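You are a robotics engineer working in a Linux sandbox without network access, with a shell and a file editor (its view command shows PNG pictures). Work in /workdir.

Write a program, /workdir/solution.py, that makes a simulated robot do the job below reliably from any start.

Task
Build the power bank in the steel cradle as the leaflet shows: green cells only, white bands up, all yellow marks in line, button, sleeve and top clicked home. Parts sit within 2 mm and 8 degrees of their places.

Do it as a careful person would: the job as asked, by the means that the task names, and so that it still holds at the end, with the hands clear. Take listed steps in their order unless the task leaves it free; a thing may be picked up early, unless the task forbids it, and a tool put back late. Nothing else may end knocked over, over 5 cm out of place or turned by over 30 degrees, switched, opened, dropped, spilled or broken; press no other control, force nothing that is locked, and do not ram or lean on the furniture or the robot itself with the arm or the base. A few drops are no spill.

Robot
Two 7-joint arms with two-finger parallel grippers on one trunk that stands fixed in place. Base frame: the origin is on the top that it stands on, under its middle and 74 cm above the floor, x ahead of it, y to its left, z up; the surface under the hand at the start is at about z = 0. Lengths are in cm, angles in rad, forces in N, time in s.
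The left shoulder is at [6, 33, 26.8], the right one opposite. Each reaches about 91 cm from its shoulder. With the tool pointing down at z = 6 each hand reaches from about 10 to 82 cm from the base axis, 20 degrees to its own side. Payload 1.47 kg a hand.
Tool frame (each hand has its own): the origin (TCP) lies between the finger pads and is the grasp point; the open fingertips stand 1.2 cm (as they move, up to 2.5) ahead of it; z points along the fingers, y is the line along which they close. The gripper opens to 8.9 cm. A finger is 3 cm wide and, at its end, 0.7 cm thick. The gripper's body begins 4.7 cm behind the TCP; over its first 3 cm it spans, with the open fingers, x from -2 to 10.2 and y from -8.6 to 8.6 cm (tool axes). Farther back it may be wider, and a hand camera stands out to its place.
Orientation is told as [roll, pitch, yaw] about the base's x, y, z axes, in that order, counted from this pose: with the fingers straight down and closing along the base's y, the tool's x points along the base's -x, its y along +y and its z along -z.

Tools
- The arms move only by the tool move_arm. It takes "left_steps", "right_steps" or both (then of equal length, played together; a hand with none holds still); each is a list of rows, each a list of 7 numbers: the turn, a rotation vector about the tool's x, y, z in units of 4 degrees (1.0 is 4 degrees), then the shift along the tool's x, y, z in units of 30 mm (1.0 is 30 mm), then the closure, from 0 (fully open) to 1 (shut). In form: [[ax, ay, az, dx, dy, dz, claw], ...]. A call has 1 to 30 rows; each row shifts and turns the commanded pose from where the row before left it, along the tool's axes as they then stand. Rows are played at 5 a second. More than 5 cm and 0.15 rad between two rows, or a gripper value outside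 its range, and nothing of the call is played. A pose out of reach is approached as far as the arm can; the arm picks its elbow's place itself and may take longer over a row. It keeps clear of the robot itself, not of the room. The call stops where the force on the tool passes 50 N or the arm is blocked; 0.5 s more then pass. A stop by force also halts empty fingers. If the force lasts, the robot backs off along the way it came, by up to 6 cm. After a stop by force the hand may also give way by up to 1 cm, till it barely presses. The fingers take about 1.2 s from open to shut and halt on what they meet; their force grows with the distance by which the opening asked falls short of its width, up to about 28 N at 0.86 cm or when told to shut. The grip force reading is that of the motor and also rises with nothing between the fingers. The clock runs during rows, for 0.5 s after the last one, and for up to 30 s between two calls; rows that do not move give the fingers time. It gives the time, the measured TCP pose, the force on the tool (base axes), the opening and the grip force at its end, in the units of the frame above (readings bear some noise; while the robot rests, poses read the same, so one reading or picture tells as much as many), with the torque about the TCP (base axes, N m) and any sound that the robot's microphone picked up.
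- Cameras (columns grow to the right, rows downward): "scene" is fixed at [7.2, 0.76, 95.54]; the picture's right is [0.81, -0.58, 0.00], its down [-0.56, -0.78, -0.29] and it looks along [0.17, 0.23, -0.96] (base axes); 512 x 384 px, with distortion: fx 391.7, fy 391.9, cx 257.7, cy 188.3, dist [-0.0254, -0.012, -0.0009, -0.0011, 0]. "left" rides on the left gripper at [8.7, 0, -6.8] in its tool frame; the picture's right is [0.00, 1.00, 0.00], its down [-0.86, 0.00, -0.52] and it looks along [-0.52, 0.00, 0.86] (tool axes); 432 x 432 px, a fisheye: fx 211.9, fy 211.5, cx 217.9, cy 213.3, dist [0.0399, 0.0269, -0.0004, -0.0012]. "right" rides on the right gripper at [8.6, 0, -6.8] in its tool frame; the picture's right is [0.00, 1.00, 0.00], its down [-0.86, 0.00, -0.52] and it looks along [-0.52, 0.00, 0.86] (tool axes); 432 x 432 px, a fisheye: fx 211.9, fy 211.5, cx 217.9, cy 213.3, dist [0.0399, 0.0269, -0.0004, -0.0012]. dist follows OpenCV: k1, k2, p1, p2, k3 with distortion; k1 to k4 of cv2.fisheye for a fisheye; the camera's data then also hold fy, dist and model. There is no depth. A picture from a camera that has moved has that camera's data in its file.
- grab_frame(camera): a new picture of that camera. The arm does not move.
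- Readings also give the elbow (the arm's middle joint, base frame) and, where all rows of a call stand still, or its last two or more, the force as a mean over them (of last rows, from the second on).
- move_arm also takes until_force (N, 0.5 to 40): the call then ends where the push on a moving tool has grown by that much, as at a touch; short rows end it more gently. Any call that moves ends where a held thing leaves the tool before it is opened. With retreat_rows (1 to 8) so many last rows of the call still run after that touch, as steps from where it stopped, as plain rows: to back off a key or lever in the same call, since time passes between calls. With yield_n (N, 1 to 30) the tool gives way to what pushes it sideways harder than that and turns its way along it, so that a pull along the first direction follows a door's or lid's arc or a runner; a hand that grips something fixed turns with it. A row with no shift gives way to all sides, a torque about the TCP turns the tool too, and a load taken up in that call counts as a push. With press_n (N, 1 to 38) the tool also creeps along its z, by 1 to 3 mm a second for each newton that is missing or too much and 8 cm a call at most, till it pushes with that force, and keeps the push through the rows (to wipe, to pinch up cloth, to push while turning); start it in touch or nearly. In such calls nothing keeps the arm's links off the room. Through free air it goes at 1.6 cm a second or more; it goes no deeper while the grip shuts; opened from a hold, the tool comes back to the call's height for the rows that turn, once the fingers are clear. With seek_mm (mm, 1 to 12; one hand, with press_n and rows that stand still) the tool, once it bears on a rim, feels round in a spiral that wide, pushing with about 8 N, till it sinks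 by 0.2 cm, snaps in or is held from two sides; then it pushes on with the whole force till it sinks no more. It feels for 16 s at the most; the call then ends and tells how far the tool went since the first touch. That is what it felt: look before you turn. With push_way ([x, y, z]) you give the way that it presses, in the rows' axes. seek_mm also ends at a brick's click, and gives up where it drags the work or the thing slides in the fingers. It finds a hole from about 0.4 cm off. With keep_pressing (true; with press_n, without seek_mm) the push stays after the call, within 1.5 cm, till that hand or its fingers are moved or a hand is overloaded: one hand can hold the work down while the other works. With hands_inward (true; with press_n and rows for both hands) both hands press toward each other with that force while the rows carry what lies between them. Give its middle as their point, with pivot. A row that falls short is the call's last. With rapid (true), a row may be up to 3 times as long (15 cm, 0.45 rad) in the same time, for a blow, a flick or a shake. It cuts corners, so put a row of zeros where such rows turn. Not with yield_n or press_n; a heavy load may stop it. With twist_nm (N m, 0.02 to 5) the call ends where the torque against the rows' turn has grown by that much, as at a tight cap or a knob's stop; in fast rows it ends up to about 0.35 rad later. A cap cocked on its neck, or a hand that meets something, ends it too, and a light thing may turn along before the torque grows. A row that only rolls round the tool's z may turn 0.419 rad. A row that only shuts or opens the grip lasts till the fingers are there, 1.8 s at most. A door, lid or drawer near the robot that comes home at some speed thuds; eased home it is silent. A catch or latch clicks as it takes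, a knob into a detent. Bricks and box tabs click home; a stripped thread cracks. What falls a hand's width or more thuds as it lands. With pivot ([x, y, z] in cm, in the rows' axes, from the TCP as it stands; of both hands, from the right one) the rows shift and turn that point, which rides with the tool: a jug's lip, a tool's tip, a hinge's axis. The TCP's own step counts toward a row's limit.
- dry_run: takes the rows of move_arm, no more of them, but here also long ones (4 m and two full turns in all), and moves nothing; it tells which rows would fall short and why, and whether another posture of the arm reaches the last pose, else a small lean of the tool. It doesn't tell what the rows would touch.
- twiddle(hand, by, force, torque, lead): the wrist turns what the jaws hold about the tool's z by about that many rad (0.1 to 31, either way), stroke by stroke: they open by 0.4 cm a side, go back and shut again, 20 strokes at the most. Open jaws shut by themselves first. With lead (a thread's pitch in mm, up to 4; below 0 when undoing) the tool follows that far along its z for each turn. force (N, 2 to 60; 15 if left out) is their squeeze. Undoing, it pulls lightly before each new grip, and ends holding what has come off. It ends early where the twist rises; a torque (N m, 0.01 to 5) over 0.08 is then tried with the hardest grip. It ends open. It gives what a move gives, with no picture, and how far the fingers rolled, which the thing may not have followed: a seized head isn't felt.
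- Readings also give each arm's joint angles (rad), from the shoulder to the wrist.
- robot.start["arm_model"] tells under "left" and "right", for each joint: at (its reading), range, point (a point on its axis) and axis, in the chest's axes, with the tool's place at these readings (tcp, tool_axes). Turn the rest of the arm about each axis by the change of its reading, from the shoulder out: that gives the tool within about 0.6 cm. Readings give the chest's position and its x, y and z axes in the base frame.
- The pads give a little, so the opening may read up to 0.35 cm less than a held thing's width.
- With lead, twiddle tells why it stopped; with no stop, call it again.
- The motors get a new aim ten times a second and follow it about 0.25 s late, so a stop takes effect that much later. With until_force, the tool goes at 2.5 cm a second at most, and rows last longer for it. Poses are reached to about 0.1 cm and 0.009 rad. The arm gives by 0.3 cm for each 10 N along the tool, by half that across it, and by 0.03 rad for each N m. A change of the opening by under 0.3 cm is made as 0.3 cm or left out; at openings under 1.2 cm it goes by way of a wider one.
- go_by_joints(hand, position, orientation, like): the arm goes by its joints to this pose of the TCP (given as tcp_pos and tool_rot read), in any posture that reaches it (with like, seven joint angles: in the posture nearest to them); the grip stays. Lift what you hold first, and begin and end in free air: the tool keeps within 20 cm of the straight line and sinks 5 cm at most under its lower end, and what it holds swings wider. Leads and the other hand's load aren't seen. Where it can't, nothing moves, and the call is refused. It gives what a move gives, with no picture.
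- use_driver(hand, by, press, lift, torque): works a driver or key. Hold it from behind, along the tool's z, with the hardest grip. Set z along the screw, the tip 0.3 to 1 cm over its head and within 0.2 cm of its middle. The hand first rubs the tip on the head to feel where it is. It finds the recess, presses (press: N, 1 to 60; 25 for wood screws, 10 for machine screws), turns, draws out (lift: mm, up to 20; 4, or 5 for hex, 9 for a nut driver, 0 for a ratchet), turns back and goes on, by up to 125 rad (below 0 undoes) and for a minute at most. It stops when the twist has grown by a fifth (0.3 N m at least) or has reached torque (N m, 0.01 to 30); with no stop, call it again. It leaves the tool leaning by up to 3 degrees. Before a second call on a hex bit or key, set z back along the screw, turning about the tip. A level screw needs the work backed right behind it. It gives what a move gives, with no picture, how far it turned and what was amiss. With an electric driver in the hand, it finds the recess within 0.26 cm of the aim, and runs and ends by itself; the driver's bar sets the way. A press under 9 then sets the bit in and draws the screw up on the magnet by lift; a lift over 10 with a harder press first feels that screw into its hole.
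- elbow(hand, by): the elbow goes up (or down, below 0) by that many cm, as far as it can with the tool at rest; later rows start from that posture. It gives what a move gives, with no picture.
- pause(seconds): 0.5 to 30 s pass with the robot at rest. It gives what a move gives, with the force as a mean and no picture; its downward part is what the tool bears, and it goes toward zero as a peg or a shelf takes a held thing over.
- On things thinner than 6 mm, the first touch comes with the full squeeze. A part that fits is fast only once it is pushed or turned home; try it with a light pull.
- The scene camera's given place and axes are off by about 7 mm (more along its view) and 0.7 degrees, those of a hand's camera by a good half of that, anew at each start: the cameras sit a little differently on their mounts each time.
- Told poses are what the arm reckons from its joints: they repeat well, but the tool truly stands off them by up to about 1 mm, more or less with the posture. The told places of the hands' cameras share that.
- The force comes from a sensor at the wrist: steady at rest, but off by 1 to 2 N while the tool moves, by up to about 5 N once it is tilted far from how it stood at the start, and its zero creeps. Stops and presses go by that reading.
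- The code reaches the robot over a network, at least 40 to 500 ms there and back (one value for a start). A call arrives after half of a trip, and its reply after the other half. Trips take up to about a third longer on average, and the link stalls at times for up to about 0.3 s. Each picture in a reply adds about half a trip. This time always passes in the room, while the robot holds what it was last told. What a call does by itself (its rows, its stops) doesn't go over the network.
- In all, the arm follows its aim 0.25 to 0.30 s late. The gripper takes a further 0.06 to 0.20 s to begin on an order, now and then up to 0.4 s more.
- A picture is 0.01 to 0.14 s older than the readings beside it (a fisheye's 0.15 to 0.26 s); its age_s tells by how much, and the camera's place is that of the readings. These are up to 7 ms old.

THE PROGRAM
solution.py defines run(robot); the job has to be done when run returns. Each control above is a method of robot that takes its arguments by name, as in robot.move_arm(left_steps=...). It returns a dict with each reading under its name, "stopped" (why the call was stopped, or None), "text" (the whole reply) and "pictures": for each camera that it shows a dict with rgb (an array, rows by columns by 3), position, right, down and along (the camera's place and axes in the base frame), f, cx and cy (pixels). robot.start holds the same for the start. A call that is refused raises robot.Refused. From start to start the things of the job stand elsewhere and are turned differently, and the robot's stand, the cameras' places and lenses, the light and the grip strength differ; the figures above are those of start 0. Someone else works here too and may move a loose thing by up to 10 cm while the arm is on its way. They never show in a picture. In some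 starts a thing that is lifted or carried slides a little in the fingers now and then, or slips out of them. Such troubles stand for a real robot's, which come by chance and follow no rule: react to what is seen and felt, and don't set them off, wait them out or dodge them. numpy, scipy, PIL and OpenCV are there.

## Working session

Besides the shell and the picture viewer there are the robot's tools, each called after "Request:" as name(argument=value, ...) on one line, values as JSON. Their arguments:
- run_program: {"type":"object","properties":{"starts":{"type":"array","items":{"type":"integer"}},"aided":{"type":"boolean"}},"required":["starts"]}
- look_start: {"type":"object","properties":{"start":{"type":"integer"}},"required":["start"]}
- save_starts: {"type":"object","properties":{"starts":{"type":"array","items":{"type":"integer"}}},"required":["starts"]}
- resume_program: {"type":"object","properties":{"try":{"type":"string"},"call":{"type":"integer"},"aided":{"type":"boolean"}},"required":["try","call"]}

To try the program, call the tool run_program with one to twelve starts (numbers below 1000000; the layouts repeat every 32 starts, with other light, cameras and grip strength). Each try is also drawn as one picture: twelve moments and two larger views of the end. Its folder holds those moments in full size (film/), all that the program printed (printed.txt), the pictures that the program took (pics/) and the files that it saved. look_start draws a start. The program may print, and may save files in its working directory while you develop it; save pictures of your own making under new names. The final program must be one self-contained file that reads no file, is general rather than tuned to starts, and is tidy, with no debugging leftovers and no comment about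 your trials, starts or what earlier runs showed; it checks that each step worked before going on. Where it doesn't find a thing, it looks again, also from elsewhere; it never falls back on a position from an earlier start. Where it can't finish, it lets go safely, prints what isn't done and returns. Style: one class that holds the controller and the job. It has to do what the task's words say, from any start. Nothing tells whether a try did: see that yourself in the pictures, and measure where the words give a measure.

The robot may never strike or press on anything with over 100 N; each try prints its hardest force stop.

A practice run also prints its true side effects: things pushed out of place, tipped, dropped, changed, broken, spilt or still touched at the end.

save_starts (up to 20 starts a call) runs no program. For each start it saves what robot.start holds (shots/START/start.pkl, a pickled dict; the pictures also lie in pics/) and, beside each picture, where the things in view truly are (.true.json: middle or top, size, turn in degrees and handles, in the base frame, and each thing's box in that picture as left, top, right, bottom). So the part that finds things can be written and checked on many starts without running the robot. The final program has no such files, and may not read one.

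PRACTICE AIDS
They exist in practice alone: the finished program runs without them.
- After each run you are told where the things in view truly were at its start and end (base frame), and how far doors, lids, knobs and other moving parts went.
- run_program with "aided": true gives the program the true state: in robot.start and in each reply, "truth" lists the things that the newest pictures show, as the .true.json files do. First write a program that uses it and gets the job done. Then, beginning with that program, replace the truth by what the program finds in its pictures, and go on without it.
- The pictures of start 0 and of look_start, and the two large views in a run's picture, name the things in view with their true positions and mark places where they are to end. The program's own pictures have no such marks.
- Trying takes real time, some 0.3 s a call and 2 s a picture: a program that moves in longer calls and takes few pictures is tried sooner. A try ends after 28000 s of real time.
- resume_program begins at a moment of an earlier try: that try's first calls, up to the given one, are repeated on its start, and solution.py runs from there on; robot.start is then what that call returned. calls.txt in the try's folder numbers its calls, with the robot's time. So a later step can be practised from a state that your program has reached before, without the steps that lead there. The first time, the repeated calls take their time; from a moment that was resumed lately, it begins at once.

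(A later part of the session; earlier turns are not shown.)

```bash
cd /workdir && cat src/m1.py
```

```text
    # ------------------------------------------------------------------ the link to the robot

    def call(self, control, **arguments):
        reply = getattr(self.robot, control)(**arguments)
        self.state.update(reply)
        self.clicks += "snap" in reply["text"]
        return reply

    def reading(self, name, hand=None):
        return np.array(self.state[f"{hand or self.hand}_{name}"], float)

    def joints(self, hand=None):
        return self.reading("joint angles", hand)

    def tool(self, hand=None):
        turn = Rotation.from_euler("xyz", self.reading("tool_rot", hand)).as_matrix()
        return pose(self.reading("tcp_pos", hand), turn @ TOOL_DOWN)

    def opening(self, hand=None):
        return float(np.clip(self.reading("opening", hand), 0, FULL_OPENING))

    def rows(self, goal, step=2.0):
        """Rows of move_arm for the straight line from the tool's pose to the goal."""
        here = self.tool()
        turn, shift = turn_between(here, goal), goal[:3, 3] - here[:3, 3]
        count = int(min(29, max(np.linalg.norm(shift) / step, np.linalg.norm(turn) / 0.1))) + 1
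        rows = []
        for i in range(count):
            axes = here[:3, :3] @ Rotation.from_rotvec(turn * i / count).as_matrix()
            row = [*np.degrees(turn / count) / 4, *axes.T @ shift / count / 3, self.claw[self.hand]]
            rows.append([float(value) for value in row])
        return rows

    def play(self, rows, **options):
        return self.call("move_arm", **{f"{self.hand}_steps": rows}, **options)

    def still(self, count):
        return [[0.0] * 6 + [self.claw[self.hand]] for _ in range(count)]

    def line(self, goal, step=2.0, **options):
        return self.play(self.rows(goal, step), **options)

    def set_fingers(self, opening):
        self.claw[self.hand] = float(np.clip(1 - opening / FULL_OPENING, 0, 1))
        return self.play(self.still(2))

    # ------------------------------------------------------------------ kinematics

    def read_arm(self, hand):
        """The arm's joint axes, tool pose and body with all joints at zero."""
        model = self.robot.start["arm_model"][hand]
        chest = pose(self.state["chest position"], np.transpose(self.state["chest axes"]))
        arm = Record(limits=np.array(model["range"]), points=apply(chest, model["point"]),
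                     axes=np.array(model["axis"]) @ chest[:3, :3].T,
                     tool=chest @ pose(model["tcp"], np.transpose(model["tool_axes"])),
                     usual=np.array(model["at"]), rest=None, trail=[], shunned=[])
        arm.limits[4] = np.clip(arm.limits[4], -FOREARM_ROLL, FOREARM_ROLL)
        arm.axes /= np.linalg.norm(arm.axes, axis=1)[:, None]
        links = self.links(arm, -np.array([model["at"]]))[0]
        arm.points = np.array([apply(T, p) for T, p in zip(links[1:], arm.points)])
        arm.axes = np.round([T[:3, :3] @ a for T, a in zip(links[1:], arm.axes)])
        arm.tool = links[7] @ arm.tool
        arm.tool[:3, :3] = np.round(arm.tool[:3, :3])
        arm.foot = arm.points[0] * [1, 1, 0]
        mirror = [1, np.sign(arm.foot[1]), 1]
        parts = [beads(arm.foot + np.multiply(a, mirror), arm.foot + np.multiply(b, mirror), r)
                 for _, a, b, r in ARM_CAPSULES]
        arm.spheres = np.vstack(parts)
        arm.link = np.repeat([capsule[0] for capsule in ARM_CAPSULES], [len(p) for p in parts])
        return arm

    @staticmethod
    def links(arm, postures):
        """For each posture, the displacement of the foot and of each of the seven links."""
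        moves = np.tile(np.eye(4), (len(postures), 8, 1, 1))
        for i, (axis, point) in enumerate(zip(arm.axes, arm.points)):
            joint = moves[:, i + 1].copy()
            joint[:, :3, :3] = spin(axis, postures[:, i])
            joint[:, :3, 3] = point - joint[:, :3, :3] @ point
            moves[:, i + 1] = moves[:, i] @ joint
        return moves

    def tools_at(self, postures, hand=None):
        arm = self.arms[hand or self.hand]
        return self.links(arm, np.atleast_2d(postures))[:, 7] @ arm.tool

    def postures_for(self, goal, last_joint=None):
        """Postures that put the tool at the goal, in closed form for many last joint angles."""
        arm = self.arms[self.hand]
        shoulder, elbow, wrist = arm.points[[0, 3, 5]]
        way = arm.axes[0, 2]
        q7 = np.linspace(*arm.limits[6], 240) if last_joint is None else last_joint
        move = goal @ inverse(arm.tool)
        back = spin(arm.axes[6], -q7)
        R6 = move[:3, :3] @ back
        reach = shoulder - apply(move, back @ (wrist - arm.points[6]) + arm.points[6])
        fore, upper = wrist - elbow, shoulder - elbow
        with np.errstate(invalid="ignore"):
            bend = (fore @ fore + upper @ upper - (reach ** 2).sum(1)) / 2
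            bend = np.arccos(bend / np.linalg.norm(fore) / np.linalg.norm(upper))
            q4 = (np.arctan2(*upper[::2]) - np.arctan2(*fore[::2])) % (2 * np.pi) - bend
            u = np.einsum("nji,nj->ni", R6, reach)
            v = spin(arm.axes[3], -q4) @ upper - fore
            spread = np.arccos(v[:, 2] / np.hypot(u[:, 0], u[:, 2]))
        found = []
        for wrist_side, shoulder_side in itertools.product((1, -1), repeat=2):
            q6 = np.arctan2(-u[:, 0], u[:, 2]) + wrist_side * spread
            w = np.einsum("nij,nj->ni", spin(arm.axes[5], q6), u)
            q5 = way * (np.arctan2(v[:, 1], v[:, 0]) - np.arctan2(w[:, 1], w[:, 0]))
            R3 = R6 @ spin(arm.axes[5], -q6) @ spin(arm.axes[4], -q5) @ spin(arm.axes[3], -q4)
            q2 = shoulder_side * np.arccos(np.clip(R3[:, 2, 2], -1, 1))
            q1 = way * np.arctan2(shoulder_side * R3[:, 1, 2], shoulder_side * R3[:, 0, 2])
            q3 = way * np.arctan2(shoulder_side * R3[:, 2, 1], -shoulder_side * R3[:, 2, 0])
            found.append(np.column_stack([wrap(q1), q2, wrap(q3), q4, wrap(q5), wrap(q6), q7]))
        found = np.vstack(found)
        return found[self.within_limits(found)]

    def within_limits(self, postures):
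        low, high = self.arms[self.hand].limits.T
        return ((postures > low + 0.05) & (postures < high - 0.05)).all(1)

    def follow(self, postures, goal):
        """The postures after the least joint motion to a nearby goal, and which got there."""
        arm = self.arms[self.hand]
        postures = postures.copy()
        for _ in range(4):
            links = self.links(arm, postures)
            tools = links[:, 7] @ arm.tool
            turn = Rotation.from_matrix(goal[:3, :3] @ tools[:, :3, :3].transpose(0, 2, 1))
            error = np.hstack([(goal[:3, 3] - tools[:, :3, 3]) / 20, turn.as_rotvec()])
            axes = np.einsum("nijk,ik->nij", links[:, 1:, :3, :3], arm.axes)
            points = np.einsum("nijk,ik->nij", links[:, 1:, :3, :3], arm.points)
            lever = tools[:, None, :3, 3] - points - links[:, 1:, :3, 3]
            J = np.concatenate([np.cross(axes, lever) / 20, axes], 2)
            normal = J.transpose(0, 2, 1) @ J + 1e-3 * np.eye(6)
            postures += (J @ np.linalg.solve(normal, error[..., None]))[..., 0]
        return postures, (np.abs(error).max(1) < 3e-3) & self.within_limits(postures)

    # ------------------------------------------------------------------ keeping clear

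    @staticmethod
    def hand_spheres(opening):
        """The gripper and its camera as spheres in the tool frame, the finger pads last."""
        tip, pad = tip_ahead(opening), opening / 2
        body = [beads((0, -3, -6.9), (0, 3, -6.9), 2.3), beads((0, -2.5, -10), (0, 2.5, -10), 3.2),
                beads((2, 0, -12.5), (8, 0, -8.5), 1.5), [[9.4, 0, -8.0, 2.6]]]
        pads = []
        for side in (1, -1):
            knuckle = (0, side * (pad + 2.6), tip - 6.1)
            body.append(beads((0, side * 3.5, -9.1), knuckle, 1.6))
            body.append(beads(knuckle, (0, side * (pad + 1.1), tip - 4.4), 1.4))
            for back, r in ((0.3, 0.38), (0.9, 0.4), (1.6, 0.45), (2.4, 0.5), (3.2, 0.6)):
                pads.append(np.linspace((r - 1.55, side * (pad + r), tip - back, r),
                                        (1.55 - r, side * (pad + r), tip - back, r), 4))
        return np.vstack(body), np.vstack(pads)

    def body_spheres(self, hand, posture=None):
        """An arm and its gripper as spheres in the base frame, as it stands or in a posture."""
        arm = self.arms[hand]
        links = self.links(arm, (self.joints(hand) if posture is None else posture)[None])[0]
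        own = [[*apply(links[i], s[:3]), s[3]] for i, s in zip(arm.link, arm.spheres)]
        gripper = np.vstack(self.hand_spheres(self.opening(hand)))
        tool = self.tool(hand) if posture is None else links[7] @ arm.tool
        gripper[:, :3] = apply(tool, gripper[:, :3])
        return np.vstack([own, gripper])

    def surroundings(self, opening, ignore=(), load=None):
        """All that a clearance test needs: the moving spheres and the things in their way."""
        body, pads = self.hand_spheres(opening)
        fine = pads if load is None else np.vstack([pads, load])
        boxes = [(thing.pose @ pose(solid.middle), solid.half)
                 for thing in self.others(self.held, *ignore) for solid in thing.kind.solids]
        other = OTHER[self.hand]
        fixed = np.vstack([self.body_spheres(other, self.arms[other].rest),
                           *(beads(*capsule) for capsule in MAST_CAPSULES)])
        feet = np.vstack([beads(arm.foot + a, arm.foot + b, radius)
                          for arm in self.arms.values() for a, b, radius in FOOT_CAPSULES])
        moving = np.vstack([body, fine])
        return Record(spheres=moving, fine=np.arange(len(moving)) >= len(body),
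                      fixed=fixed, feet=feet,
                      into=np.reshape([inverse(T) for T, _ in boxes], (-1, 4, 4)),
                      half=np.reshape([half for _, half in boxes], (-1, 3)))

    @staticmethod
    def box_gaps(centres, world):
        """Distance from each point to the nearest box."""
        into = world.into[:, :3].astype(np.float32)
        local = centres.reshape(-1, 3).astype(np.float32) @ into[:, :, :3].reshape(-1, 3).T
        beyond = np.abs(local.reshape(len(local), len(into), 3) + into[:, :, 3]) - world.half.astype("f")
        np.maximum(beyond, 0, out=beyond)
        squares = np.einsum("nbk,nbk->nb", beyond, beyond).min(1, initial=1e4)
        return np.sqrt(squares).reshape(centres.shape[:-1])

    @staticmethod
    def sphere_gaps(a, a_radii, b, b_radii):
        """Least gap between two sets of spheres, for each posture."""
        square = ((a * a).sum(-1)[..., None] + (b * b).sum(-1)[..., None, :]
                  - 2 * a @ np.swapaxes(b, -1, -2))
        return (np.sqrt(np.maximum(square, 0)) - a_radii[:, None] - b_radii).min((-1, -2))

    def hand_room(self, tools, world):
        """Spare room (cm) round the gripper and its load; below zero it is too close."""
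        centres = world.spheres[:, :3] @ tools[:, :3, :3].transpose(0, 2, 1) + tools[:, None, :3, 3]
        gaps = self.box_gaps(centres, world)
        gaps = np.where(world.fine, gaps, np.minimum(gaps, centres[..., 2]))
        return (gaps - world.spheres[:, 3] - np.where(world.fine, 0.15, 0.5)).min(1)

    def arm_room(self, postures, world):
        """Spare room (cm) between the arm and the room, the other arm and itself."""
        arm = self.arms[self.hand]
        links = self.links(arm, postures)
        tools = links[:, 7] @ arm.tool
        chosen = ~world.fine | (np.arange(len(world.fine)) % 3 == 0)
        gripper = (world.spheres - np.outer(world.fine, (0, 0, 0, FINGER_LEEWAY)))[chosen]
        own = links[:, arm.link]
        centres = np.concatenate([
            (own[..., :3, :3] @ arm.spheres[:, :3, None])[..., 0] + own[..., :3, 3],
            gripper[:, :3] @ tools[:, :3, :3].transpose(0, 2, 1) + tools[:, None, :3, 3]], 1)
        radii = np.concatenate([arm.spheres[:, 3], gripper[:, 3]])
        link = np.concatenate([arm.link, np.full(len(gripper), 7)])
        swing = (link > 1) & (link < 7)
        gaps = np.minimum(self.box_gaps(centres[:, swing], world), centres[:, swing, 2] - 1.5)
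        room = (gaps - radii[swing]).min(1) - 2.0
        near = world.fixed[np.linalg.norm(world.fixed[:, :2] - arm.foot[:2], axis=1) < 85]
        for outer, fixed in ((link > 1, near), (link > 4, world.feet)):
            room = np.minimum(room, self.sphere_gaps(centres[:, outer], radii[outer],
                                                     fixed[:, :3], fixed[:, 3]) - 2.5)
        for outer, inner in ((link >= 6, link <= 3), (link == 5, link <= 2), (link == 7, link == 4),
                             (link == 7, (link == 5) & (radii > 3.9)), (link == 3, link == 0)):
            room = np.minimum(room, self.sphere_gaps(centres[:, outer], radii[outer],
                                                     centres[:, inner], radii[inner]) - SELF_GAP)
        for shunned in arm.shunned:
            room = np.minimum(room, 20 * (np.abs((postures - shunned) * JOINT_WEIGHTS).max(1) - 0.15))
        return room

    def posture_along(self, way, world, near):
        """The roomiest handy posture at way[0] from which the tool can go that way, or None."""
        if self.hand_room(np.array(way), world).min() < 0:
            return None
        postures = self.postures_for(way[-1])
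        effort = np.linalg.norm((postures - near) * JOINT_WEIGHTS, axis=1)
        postures = postures[np.argsort(effort)][:480:3]
        room = np.full(len(postures), 4.0)
        low, high = self.arms[self.hand].limits.T
        for goal in way[::-1]:
            if len(postures):
                before = postures
                postures, good = self.follow(before, goal)
                slack = 15 * np.minimum(postures - low, high - postures).min(1)
                room = np.minimum(np.minimum(room, slack), self.arm_room(postures, world))
                good &= (room > LEAST_ROOM) & (np.abs(postures - before).max(1) < 0.4)
                postures, room = postures[good], room[good]
        if not len(postures):
            return None
        cost = (np.linalg.norm((postures - near) * JOINT_WEIGHTS, axis=1)
                + 2 * (1 - room / 4) ** 2 + 3 * np.maximum(0.5 - room, 0))
        return Record(posture=postures[cost.argmin()], cost=cost.min(), room=room[cost.argmin()])

    def route(self, start, goal, world):
        """Postures to pass through, by two trees grown toward each other; None if there is none."""
        def spare(postures):
            tools = self.tools_at(postures)
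            lowest = (tools[:, 2, :3] @ world.spheres[:, :3].T + tools[:, 2, 3:] - world.spheres[:, 3]).min(1)
            lean = np.arccos(np.clip(-tools[:, 2, 2], -1, 1))
            return np.min([self.arm_room(postures, world), self.hand_room(tools, world) - 1.0,
                           lowest - CLEAR_HEIGHT + 1.0, 20 * (most_lean + 0.7 * freedom - lean),
                           highest + 25 * freedom - tools[:, 2, 3]], axis=0)

        ends, freedom = np.array([start, goal]), 0.0
        most_lean = np.arccos(np.clip(-self.tools_at(ends)[:, 2, 2], -1, 1)).max() + 0.35
        highest = self.tools_at(ends)[:, 2, 3].max() + 8
        allowed = np.minimum(spare(ends), 0) - 0.05

        def free_share(a, b):
            count = int(np.abs((b - a) * JOINT_WEIGHTS).max() / 0.03) + 2
            postures = np.linspace(a, b, count)
            away = np.abs((postures[:, None] - ends) * JOINT_WEIGHTS).max(2)
            needed = (allowed * np.clip(1.5 - away / 0.3, 0, 1)).min(1)
            for first in range(0, count, 20):
                part = slice(first, first + 20)
                blocked = np.flatnonzero(spare(postures[part]) < needed[part])
                if len(blocked):
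                    return max(first + blocked[0] - 2, 0) / (count - 1)
            return 1.0

        def grow(tree, target):
            tips = np.array([branch[-1] for branch in tree])
            branch = tree[np.linalg.norm((tips - target) * JOINT_WEIGHTS, axis=1).argmin()]
            share = free_share(branch[-1], target)
            if share > 0:
                branch = branch + [branch[-1] + share * (target - branch[-1])]
                tree.append(branch)
            return branch, share == 1

        low, high = self.arms[self.hand].limits.T
        trees, path = ([[start]], [[goal]]), [start, goal]
        trail = self.arms[self.hand].trail[:-12:-1]
        if free_share(start, goal) == 1:
            return path
        for attempt in range(1500):
            freedom, tree = min(1.0, attempt / 400), trees[attempt % 2]
            if attempt % 2 == 0 and attempt // 2 < len(trail):
                target = trail[attempt // 2]
            elif attempt > 60 and attempt % 4 < 2:
                target = tree[self.random.integers(len(tree))][-1] + self.random.normal(0, 0.3, 7)
            else:
                target = start + self.random.uniform(-0.1, 1.1) * (goal - start)
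                target += self.random.normal(0, min(0.08 + attempt / 100, 0.5 + freedom), 7)
            near, _ = grow(tree, np.clip(target, low + 0.06, high - 0.06))
            far, met = grow(trees[1 - attempt % 2], near[-1])
            if met:
                path = (near + far[-2::-1])[::-1 if attempt % 2 else 1]
                break
        else:
            return None
        short = [path.pop(0)]
        while path:
            last = next((i for i in range(len(path) - 1, 0, -1)
                         if free_share(short[-1], path[i]) == 1), 0)
            short.append(path[last])
            path = path[last + 1:]
        return short

    def move_joints(self, posture):
        """One short leg of a route; tells whether the arm has taken that posture."""
        T, before = self.tools_at(posture)[0], self.joints()
        angles = Rotation.from_matrix(T[:3, :3] @ TOOL_DOWN).as_euler("xyz")
        try:
            reply = self.call("go_by_joints", hand=self.hand, position=T[:3, 3].tolist(),
                              orientation=angles.tolist(), like=posture.tolist())
        except self.robot.Refused:
            self.arms[self.hand].shunned.append(0.3 * before + 0.7 * posture)
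            return False
        self.arms[self.hand].trail.append(before)
        self.check_hold()
        if reply["stopped"] and "left the tool" not in reply["stopped"]:
            self.arms[self.hand].shunned.append(0.5 * (self.joints() + posture))
            self.move_joints(before)
            return False
        off = self.joints() - posture
        if abs(posture[1]) < 0.15:  # with the upper arm upright, joints 1 and 3 share one axis
            off[[0, 2]] = off[0] + off[2]
        return not reply["stopped"] and np.abs(off).max() < 0.3

    def travel(self, goal, world):
        """Takes the arm to a posture by a free route, in short legs that keep to that route."""
        for _ in range(4):
            path = self.route(self.joints(), goal, world)
            if path is None:
                break
            legs = [np.linspace(a, b, int(np.abs((b - a) * JOINT_WEIGHTS).max() / 0.6) + 2)[1:]
                    for a, b in zip(path, path[1:])]
            if all(self.move_joints(posture) for posture in np.vstack(legs)):
                return
        self.arms[self.hand].shunned.append(goal)
        raise Setback("there is no free route for the arm")
```

```bash
cd /workdir && cat src/m4.py
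```

```text
    # ------------------------------------------------------------------ looking round

    def look(self):
        self.call("pause", seconds=0.5)
        picture = self.call("grab_frame", camera=self.hand)["pictures"][self.hand]
        view = self.view_of(picture, self.hand)
        self.study(view)
        old, self.last_view[self.hand] = self.last_view[self.hand], view
        old.rgb, old.edges, old.shades = None, None, old.shades.astype(np.float16)
        self.viewpoints.append(view.told[:3, 3])
        return view

    def go(self, plan):
        self.travel(plan.posture, self.surroundings(self.opening(), load=self.load_of(self.held)))

    def plan_way(self, way, world, posture=None):
        """The best posture for a way of the tool: near the given one and not far from the usual."""
        posture = self.joints() if posture is None else posture
        usual = np.r_[self.arms[self.hand].usual[:6], posture[6]]
        return self.posture_along(way, world, (posture + usual) / 2)

    def look_for(self, points, weights, normals=None):
        """Looks from the new place that shows the most of these points."""
        gaps = np.linalg.norm(points[:, None] - points, axis=2)
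        centre = points[(np.exp(-0.5 * (gaps / 12) ** 2) @ weights).argmax()]
        sight = Record(**vars(self.last_view[self.hand]))
        gripper, others = np.vstack(self.hand_spheres(self.opening())), self.others(self.held)
        gripper = gripper[np.linalg.norm(gripper[:, :3] - self.lens[self.hand][:3, 3], axis=1) > 6]
        options = []
        for x, y, yaw, z in itertools.product(*[np.arange(-16, 17, 8)] * 2, np.arange(8) * np.pi / 4, (15, 21)):
            tool = flat_pose(centre[0] + x, centre[1] + y, yaw, z) @ pose(turn=TOOL_DOWN)
            sight.told = tool @ self.lens[self.hand]
            sight.robot = np.c_[apply(tool, gripper[:, :3]), gripper[:, 3]]
            worth = weights * self.clearness(sight, points, others)
            if normals is not None:
                towards = sight.told[:3, 3] - points
                worth *= np.clip(2.5 * (towards * normals).sum(1) / np.linalg.norm(towards, axis=1) - 0.5, 0, 1)
            been = np.linalg.norm(np.reshape(self.viewpoints[-8:], (-1, 3)) - sight.told[:3, 3], axis=1)
            options.append((worth.sum() * np.prod(1 - 0.8 * np.exp(-0.5 * (been / 5) ** 2)), tool))
        self.unseen[np.linalg.norm(self.patches[:, :2] - centre[:2], axis=1) < 9] *= 0.7
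        world, plans = self.surroundings(self.opening()), []
        for worth, tool in sorted(options, key=lambda option: -option[0]):
            if worth <= 0 or len(plans) > 14 or plans and worth < 0.5 * plans[0].worth:
                break
            plan = self.plan_way([tool], world)
            if plan and plan.room > 0.8:
                plan.worth = worth
                plans.append(plan)
        if not plans:
            return False
        self.go(max(plans, key=lambda plan: plan.worth / (2.5 + plan.cost)))
        self.look()
        return True

    def find_cradle(self):
        """Looks for the cradle from where the hands are, turning the wrists if need be."""
        for hand in self.arms:
            self.last_view[hand] = self.view_of(self.robot.start["pictures"][hand], hand)
            self.lens[hand] = inverse(self.tool(hand)) @ self.last_view[hand].told
            self.study(self.last_view[hand])
        starts = {hand: self.tool(hand) for hand in self.arms}
        for lean, hand, turn in itertools.product((0, 0.3), self.arms, (-1.3, 1.3, -2.6, 2.6, 0)):
            if self.stack:
                break
            self.hand = hand
            tool = starts[hand] @ pose(turn=(0, 0, turn)) @ pose(turn=(0, lean, 0))
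            plan = self.posture_along([tool], self.surroundings(FULL_OPENING), self.joints())
            if plan and plan.room > 0 and np.abs(plan.posture - self.joints())[:6].max() < 0.7:
                self.go(plan)
                self.look()
        if not self.stack:
            raise Setback("the cradle is nowhere to be seen")

    def lacking(self):
        """The kinds of which fewer parts are known for sure than the power bank needs."""
        sure = [*self.stack, *(thing for thing in self.loose if len(thing.sightings) > 1)]
        return [kind for kind in PARTS if sum(thing.kind is kind for thing in sure) < kind.count]

    def find(self, kind):
        """Looks round till all parts are known, and which way round one of this kind is."""
        for attempt in range(40):
            doubtful = [self.middle(t) + t.kind.height * UP for t in self.loose if len(t.sightings) < 2]
            choice = [t for t in self.loose if t.kind is kind and len(t.sightings) > 1]
            if self.lacking() and (doubtful or self.unseen.max() > 0.05) and (attempt < 8 or not choice):
                worth = self.unseen > 0.1 * self.unseen.max()
                weights = np.r_[self.unseen[worth], np.full(len(doubtful), 3.0)]
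                if self.look_for(np.vstack([self.patches[worth], *doubtful]), weights) or not choice:
                    continue
            if not choice:
                break
            thing = max(choice, key=lambda t: (t.pose[2, 2] > 0.9) - 0.005 * np.linalg.norm(self.middle(t) - self.tool()[:3, 3])
                        + 0.3 * np.mean([seen.quality for seen in t.sightings]))
            if not thing.rivals or attempt > 30:
                return thing
            signs = [(apply(T, mark.spots), mark.normals @ T[:3, :3].T)
                     for T in (thing.pose, *thing.rivals) for mark in kind.signs]
            spots, normals = (np.vstack(values) for values in zip(*signs))
            if not self.look_for(spots, np.ones(len(spots)), normals):
                return thing
        if self.sweeps % 2:
            self.change_hands()
        self.tumbled.add(kind.name)
        self.unseen[:] = 1.0
        self.sweeps += 1
        raise Setback(f"no {kind.name} is to be seen")

    def plan_rest(self):
        """A posture in which this arm waits, high up and out of the other one's way."""
        arm, world = self.arms[self.hand], self.surroundings(FULL_OPENING)
        tools = [pose(arm.foot) @ flat_pose(0, 0, bearing) @ flat_pose(30, 0, yaw, 48) @ pose(turn=TOOL_DOWN)
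                 for bearing in np.arange(-0.5, 1.1, 0.5) * np.sign(arm.foot[1]) for yaw in (0, 1.6, -1.6)]
        postures = np.vstack([self.postures_for(tool)[::2] for tool in tools])
        postures = postures[(self.arm_room(postures, world) > 2) & (self.hand_room(self.tools_at(postures), world) > 2)]

        def worth(posture):
            spheres = self.body_spheres(self.hand, posture)[np.count_nonzero(arm.link < 2):]
            low = spheres[spheres[:, 2] < 52]
            gaps = [(np.linalg.norm(low[:, :2] - spot, axis=1) - low[:, 3]).min()
                    for spot in (self.stack[0].pose[:2, 3], (18, 0.3 * arm.foot[1]))]
            return np.minimum(gaps, 18).sum() - 3 * np.linalg.norm((posture - arm.usual) * JOINT_WEIGHTS)
        return max(postures, key=worth, default=self.joints())

    def change_hands(self):
        """Sends the working arm to its rest and goes on with the other one."""
        arm = self.arms[self.hand]
        self.go(Record(posture=arm.rest))
        self.hand = OTHER[self.hand]

    # ------------------------------------------------------------------ taking a part

    @staticmethod
    def load_of(thing):
        """A thing in the hand as spheres in the tool frame."""
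        if thing is None:
            return None
        half = np.ptp(thing.kind.hull, axis=0) / 2
        radius = min(half.min(), 1.3)
        spots = [np.linspace(radius - h, h - radius, int(np.ceil(h / radius))) for h in half]
        centres = thing.kind.hull.min(0) + half + list(itertools.product(*spots))
        return np.c_[apply(thing.in_hand, centres), np.full(len(centres), radius)]

    def raised(self, tool, height):
        """A pose of the tool so much higher: straight up, or slanting away from an arm's foot."""
        away = min((tool[:2, 3] - arm.foot[:2] for arm in self.arms.values()), key=np.linalg.norm)
        distance = np.linalg.norm(away)
        return pose((*away / distance * min(0.3 * height, 0.9) * (distance < 12), height)) @ tool

    def way_down(self, tool, height):
        """Poses on the way down to a pose of the tool."""
        return [self.raised(tool, h) for h in np.linspace(height, 0, int(height / 1.8) + 2)]

    def headroom(self, tool, opening, load=None):
        """How far the tool has to rise for hand and load to be above all loose parts."""
        spheres = np.vstack([*self.hand_spheres(opening), *([] if load is None else [load])])
        return CLEAR_HEIGHT + 0.3 - (apply(tool, spheres[:, :3])[:, 2] - spheres[:, 3]).min()

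    def feel_down(self, goal, step=0.3):
        """Goes toward a pose till the hand touches something; tells whether it got there."""
        for _ in range(4):
            before = self.tool()[:3, 3]
            stopped = self.line(goal, step, until_force=4.5)["stopped"]
            self.check_hold()
            if not stopped or np.linalg.norm(self.tool()[:3, 3] - goal[:3, 3]) < 0.1:
                return True
            if np.linalg.norm(self.tool()[:3, 3] - before) < 0.15:
                break
        return False

    def rise(self, least=0.0):
        """Lifts the hand straight up, till it and its load are above all loose parts."""
        height = max(least, self.headroom(self.tool(), self.opening(), self.load_of(self.held)))
        first, last = (self.raised(self.tool(), h) for h in (min(height, 3.0), height))
        for goal in [first] * bool(np.any(first[:2, 3] != self.tool()[:2, 3])) + [last] * 3:
            if self.tool()[2, 3] < goal[2, 3] - 0.3:
                self.line(goal, 1.5)
                self.check_hold()

    def check_hold(self):
        """Raises a Setback if the fingers have closed further on the part that they held."""
        held = self.held
        if not held or self.opening() > held.width - 0.35:
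            return
        self.call("pause", seconds=2.0)
        if self.opening() > 0.6 * held.width:
            held.width = self.opening()
            self.gauge_held(self.look(), 2.0)
            raise Setback(f"the {held.kind.name} slid in the fingers")
        held.pose, held.sightings, self.held = self.tool() @ held.in_hand, [], None
        self.tumbled.add(held.kind.name)
        self.lose(held)
        self.set_fingers(6.0)
        raise Setback(f"the {held.kind.name} slipped out of the fingers")

    def refit(self, view, things, frame, spread):
        """Corrects the poses of things to what this view shows; None if it doesn't show them."""
        seen = self.fit(view, things, frame, spread, self.others(*things))
        if seen and seen.support > 0.3:
            for thing in things:
                thing.pose = seen.move @ thing.pose
            return seen

    def gauge_held(self, view, slide):
        """Measures how the part sits in the fingers; it may have slid down so far, and swung."""
        held, tool = self.held, self.tool()
        spread = [0.08, 0.08, 0.3, 0.005, 0.04, 0.01] if slide else [0.1, 0.06, 0.04, 0.003, 0.01, 0.01]
        held.pose = tool @ held.in_hand
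        frame = pose(apply(tool, (0, 0, tip_ahead(held.width) - 0.6)), tool[:3, :3])
        others, found = self.others(held), []
        for drop in np.arange(0, slide + 0.01, 0.3):
            guess = Record(kind=held.kind, pose=pose(-drop * UP) @ held.pose)
            seen = self.fit(view, [guess], frame, spread, others)
            if seen:
                found.append((seen.support - 0.1 * drop, seen.move @ guess.pose))
        support, fitted = max(found, key=lambda entry: entry[0], default=(0, None))
        if support > 0.3:
            held.in_hand = inverse(tool) @ fitted
        return support

    def approach(self, thing, grip, gape):
        """Brings the fingers to a loose part, checking on the way down that it still is there."""
        self.set_fingers(gape)
        self.go(grip.plan)
        planned = grip.goal
        top = apply(thing.pose, thing.kind.hull)[:, 2].max()
        over = top + 1.0 + self.headroom(planned, gape) - CLEAR_HEIGHT
        for height in (over, 0.0, None):
            view = self.look()
            seen = any(thing is t for t in self.loose) and self.refit(
                view, [thing], pose(self.middle(thing)), [0.15, 0.15, 0.01, 0.002, 0.002, 1e-4 if thing.kind.round and abs(thing.pose[2, 2]) > 0.7 else 0.03])
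            goal = thing.pose @ grip.tool
            if (not seen or thing.misses or np.linalg.norm(goal[:3, 3] - planned[:3, 3]) > 0.8
                    or np.linalg.norm(turn_between(goal, planned)) > 0.25):
                raise Setback(f"the {thing.kind.name} is not where it was")
            if height is None:
                self.line(goal)
            elif not self.feel_down(self.raised(goal, height), 0.6 if height else 0.3):
                raise Setback(f"the fingers met something beside the {thing.kind.name}")
            elif not gape:
                break
        if gape and np.linalg.norm(self.tool()[:3, 3] - goal[:3, 3]) > 0.35:
            self.arms[self.hand].shunned.append(self.joints())
            raise Setback(f"the hand fell short of the {thing.kind.name}")
        return goal

    def take(self, thing, grip):
        """Picks a loose part up and measures how it sits in the fingers."""
        gape = grip.width + 1.4
        goal = self.approach(thing, grip, gape)
        self.set_fingers(0)
        if abs(self.opening() - grip.width) > 0.3:
            self.set_fingers(gape)
            self.lose(thing)
            raise Setback(f"the fingers did not close on the {thing.kind.name} as they should")
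        error = inverse(self.tool()) @ goal
        error = pose(error[:3, 3] * (1, 0, 1), turn_between(np.eye(4), error) * (0, 1, 0))
        self.loose = [t for t in self.loose if t is not thing]
        self.landmarks.append(thing)
        self.held = Record(kind=thing.kind, width=grip.width, in_hand=error @ inverse(grip.tool) @ grip.spin,
                           stand=grip.stand, tries=grip.tries)
        self.failed_grips.pop()
        self.gauge_held(self.look(), 0)
        self.rise()

    # ------------------------------------------------------------------ building

    def seat_of(self, step):
        """Where a step's part belongs, going by the part that guides it in."""
        guide = next(thing for thing in self.stack if thing.kind is step.on)
        place = inverse(self.stack[0].pose) @ guide.pose @ inverse(guide.seat)
        yaw = (yaw_of(place) + np.pi / 4) % (np.pi / 2) - np.pi / 4
        middle = apply(place, guide.seat[:3, 3] + guide.kind.middle)
        return self.stack[0].pose @ flat_pose(*middle[:2], yaw) @ step.seat

    def tool_at(self, step, turn, foot, in_hand):
        """The tool's pose that holds the part over its seat, its foot at this height."""
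        return self.seat_of(step) @ flat_pose(0, 0, turn, foot - step.seat[2, 3]) @ inverse(in_hand)

    def stack_top(self):
        return max(thing.pose[2, 3] + max(thing.kind.height, 1.6 * (thing.kind is CAP)) for thing in self.stack)

    def plan_seating(self, step, held, posture):
        """The cheapest way, from a posture, of bringing a part so held down onto its seat."""
        world = self.surroundings(held.width + 0.8, ignore=self.stack)
        hover, plans = max(self.stack_top() + 1.5, CLEAR_HEIGHT + 0.5), []
        for turn in step.turns:
            tool = self.tool_at(step, turn, step.let_go, held.in_hand)
            plan = self.plan_way(self.way_down(tool, hover - step.let_go), world, posture)
            if plan:
                plan.turn, plan.hover = turn, hover
                plans.append(plan)
        return min(plans, key=lambda plan: plan.cost, default=None)

    def plan_grip(self, thing, tool, width, pull=None):
        """A grip, given in the thing's frame, with the posture to begin it from; None if blocked."""
        goal, gape = thing.pose @ tool, width and width + 1.4
        way = self.way_down(goal, max(4.0, self.headroom(goal, gape)))
        if pull is not None:
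            way += [pose(share * pull) @ goal for share in (0.35, 0.7, 1)]
            way += self.way_down(way[-1], self.headroom(goal, gape))[-2::-1]
        plan = self.plan_way(way, self.surroundings(gape, ignore=[thing]))
        doubt = sum(np.exp(-np.sum(np.square([*(T[:3, 3] - goal[:3, 3]) / 2, *turn_between(T, goal) / 0.4])))
                    for T in self.failed_grips)
        return plan and Record(hand=self.hand, tool=tool, goal=goal, width=width, plan=plan, room=plan.room,
                               cost=plan.cost + 6 * doubt,
                               spin=np.eye(4), stand=np.eye(4), tries=0, pull=pull)

    def building_grip(self, thing, step):
        """The best grip from above by which a standing part can be both taken and seated."""
        kind, grips = thing.kind, []
        if thing.pose[2, 2] < 0.95:
            return None
        x, y, tips = kind.hold
        yaws = range(0, 360, 30) if kind.round else (90, 270) if kind is BOARD else range(0, 360, 90)
        for beside in (1.0, -1.0) if kind is BUTTON else (0.0,):  # the button sits close to the sockets
            tools = [flat_pose(x, y, yaw, tips + tip_ahead(kind.width)) @ pose(turn=TOOL_DOWN) @ pose((beside, 0, 0))
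                     for yaw in np.radians(yaws)]
            found = filter(None, (self.plan_grip(thing, tool, kind.width) for tool in tools))
            for grip in sorted(found, key=lambda grip: grip.cost)[:2 if kind.round else 4]:
                if kind.round:
                    grip.spin = flat_pose(0, 0, yaw_of(grip.tool @ pose(turn=TOOL_DOWN)) + np.pi * (beside < 0))
                held = Record(width=kind.width, in_hand=inverse(grip.tool) @ grip.spin)
                seating = self.plan_seating(step, held, grip.plan.posture)
                if seating:
                    grip.room, grip.tries = min(grip.room, seating.room), 2
                    grip.worth = 3.5 - grip.cost / 4 - seating.cost / 4 - 1.5 * max(0, 1 - grip.room)
                    grips.append(grip)
        return max(grips, key=lambda grip: grip.worth, default=None)

    def with_either_hand(self, planner, *arguments):
        """The grips that a planner finds for the working hand and, short of room, for the other."""
        working, grips = self.hand, []
        for self.hand in (working, OTHER[working]):
            grip = planner(*arguments)
            if grip:
                grip.worth += 0.3 * (self.hand == working)
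                grips.append(grip)
                if grip.room > 0.8 and grip.cost < 9 and grip.stand[2, 2] > 0.3 and abs(grip.plan.posture[4]) < 1.5:
                    break
        self.hand = working
        return grips

    def fetch(self, step):
        """Finds a step's part and takes it up, to seat it or else to set it down in a better way."""
        thing = self.find(step.kind)
        grips = self.with_either_hand(self.building_grip, thing, step)
        if not any(grip.room > 0.3 and grip.cost < 12 for grip in grips):
            grips += self.with_either_hand(self.turning_grip, thing)
        if not any(grip.room > 0.3 and grip.cost < 12 for grip in grips):
            grips += self.with_either_hand(self.pulling_grip, thing)
        if not grips:
            self.lose(thing, 4.0)
            raise Setback(f"neither hand can get at the {thing.kind.name}")
        grip = max(grips, key=lambda grip: grip.worth)
        if grip.hand != self.hand:
            self.change_hands()
        for _ in range(4 - self.views_taken[self.hand]):
            self.look_for(np.array([self.middle(t) + t.kind.height * UP for t in self.loose + self.stack]),
                          np.array([1.0 + 3 * (t is thing) for t in self.loose + self.stack]))
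        self.failed_grips.append(grip.goal)
        if grip.pull is None:
            self.take(thing, grip)
        else:
            self.pull(thing, grip)

    def gauge_stack(self, view, step):
        """Measures the part that guides this step's part in, together with what it stands on."""
        guide = next(thing for thing in self.stack if thing.kind is step.on)
        frame = pose(self.middle(guide))
        self.refit(view, self.stack[1:] or self.stack, frame, [0.1, 0.1, 0.02, 0.002, 0.002, 0.02])
        if len(self.stack) > 2:
            self.refit(view, [guide], frame, [0.03, 0.03, 0.01, 0.002, 0.002, 0.01])

    def foot_height(self):
        return (self.tool() @ self.held.in_hand)[2, 3]

    def press(self, force, **options):
        """Pushes down, giving way sideways; tells whether something clicked."""
        return "snap" in self.play(self.still(8), press_n=force, **options or {"yield_n": 1.5})["text"]

    def ease(self):
        self.play(self.still(6), press_n=1.5, yield_n=1)

    def click_home(self):
        """Pushes harder and harder till there is a click."""
        clicked = any(self.press(force) for force in (9, 15, 21, 27, 34))
        self.ease()
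        return clicked

    def lower_in(self, step, turn):
        """Lowers the held part into its place; tells whether it went in."""
        def tool_at(foot):
            return self.tool_at(step, turn, foot, self.held.in_hand)

        self.line(tool_at(self.foot_height()))
        drop = step.kind is CELL
        self.feel_down(tool_at(step.let_go - (0 if drop else 0.7)), 0.15)
        for options in ({}, {"seek_mm": 3}):
            if self.foot_height() > step.let_go + 0.25:
                self.press(8, **options)
                self.ease()
                self.check_hold()
        return self.foot_height() < step.let_go + 0.3

    def install(self, step):
        """Brings the held part to its place, lets it go there and checks it."""
        plan = self.plan_seating(step, self.held, self.joints())
        if plan is None:
            raise Setback(f"the {step.kind.name} cannot be brought to its place as it is held")
        self.go(plan)
        for foot in (plan.hover, step.rim + 0.5):
            self.line(self.tool_at(step, plan.turn, self.foot_height(), self.held.in_hand))
            self.feel_down(self.tool_at(step, plan.turn, foot, self.held.in_hand))
            view = self.look()
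            self.check_hold()
            self.gauge_held(view, 0.9)
            self.gauge_stack(view, step)
        self.clicks = 0
        if not self.lower_in(step, plan.turn) and not self.clicks:
            self.rise(plan.hover - self.foot_height())
            raise Setback(f"the {step.kind.name} did not go in")
        if step.click and not step.fingertips and not self.clicks and not self.click_home():
            self.rise(plan.hover - self.foot_height())
            raise Setback(f"the {step.kind.name} did not click")
        seat = self.seat_of(step) @ flat_pose(0, 0, plan.turn)
        self.set_fingers(self.held.width + 0.8)
        self.held = None
        self.stack.append(Record(kind=step.kind, pose=seat, seat=step.seat, sightings=[]))
        self.rise(4.0)

    def push_home(self, step):
        """Pushes the topmost part home with both fingertips on its rim."""
        self.set_fingers(step.fingertips)
        seat = self.stack[-1].pose
        yaw = np.round(wrap(yaw_of(self.tool() @ pose(turn=TOOL_DOWN)) - yaw_of(seat)) / (np.pi / 2)) * np.pi / 2
        rim = seat @ flat_pose(0, 0, yaw, step.kind.height + tip_ahead(step.fingertips)) @ pose(turn=TOOL_DOWN)
        self.line(pose(1.5 * UP) @ rim)
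        self.feel_down(pose(-0.5 * UP) @ rim, 0.15)
        clicked = self.clicks or self.click_home()
        proud = self.tool()[2, 3] - rim[2, 3]
        self.rise(4.0)
        if not clicked or abs(proud) > 0.25:
            raise Setback(f"the {step.kind.name} has not clicked home")

    def shows_seated(self, view, step):
        """Whether a view shows the topmost part in its place."""
        thing = self.stack[-1]
        self.gauge_stack(view, step)
        seen = self.refit(view, [thing], pose(self.middle(thing)), [0.1, 0.1, 0.02, 0.002, 0.002, 1e-4 if thing.kind.round else 0.03])
        return bool(seen)

    def finish(self, step):
        """Pushes the topmost part home if need be, and checks in pictures that it is in place."""
        if step.fingertips and not self.clicks:
            self.push_home(step)
        self.set_fingers(7.0)
        thing = self.stack[-1]
        self.look()
        for _ in range(3):
            if self.shows_seated(self.last_view[self.hand], step):
                return
            self.look_for(apply(thing.pose, [(0, 0, thing.kind.height + 0.1)]), np.ones(1))
        self.tumbled.add(thing.kind.name)
        self.lose(self.stack.pop())
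        raise Setback(f"the {step.kind.name} is not seen in its place")

    def carry_out(self, step):
        """Does one step of the leaflet, going about it anew after each setback."""
        done, self.failed_grips, self.sweeps = len(self.stack), [], 0
        for arm in self.arms.values():
            arm.shunned = []
        for _ in range(30):
            try:
                self.check_hold()
                self.rise()
                if len(self.stack) > done:
                    return self.finish(step)
                if not self.held:
                    self.fetch(step)
                elif self.held.tries:
                    self.held.tries -= 1
                    self.install(step)
                else:
                    self.put_down(step)
            except Setback as setback:
                print(f"Setback: {setback}.")
            if self.sweeps > 3:
                break
        raise Setback(f"the {step.kind.name} could not be put in")

    def build(self):
        self.find_cradle()
        cradle = self.stack[0].pose[:3, 3]
        self.hand = max(self.arms, key=lambda hand: np.linalg.norm(self.arms[hand].foot - cradle))
        self.arms[self.hand].rest = self.plan_rest()
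        self.change_hands()
        self.arms[self.hand].rest = self.plan_rest()
        for step in STEPS:
            self.carry_out(step)
        self.change_hands()
```

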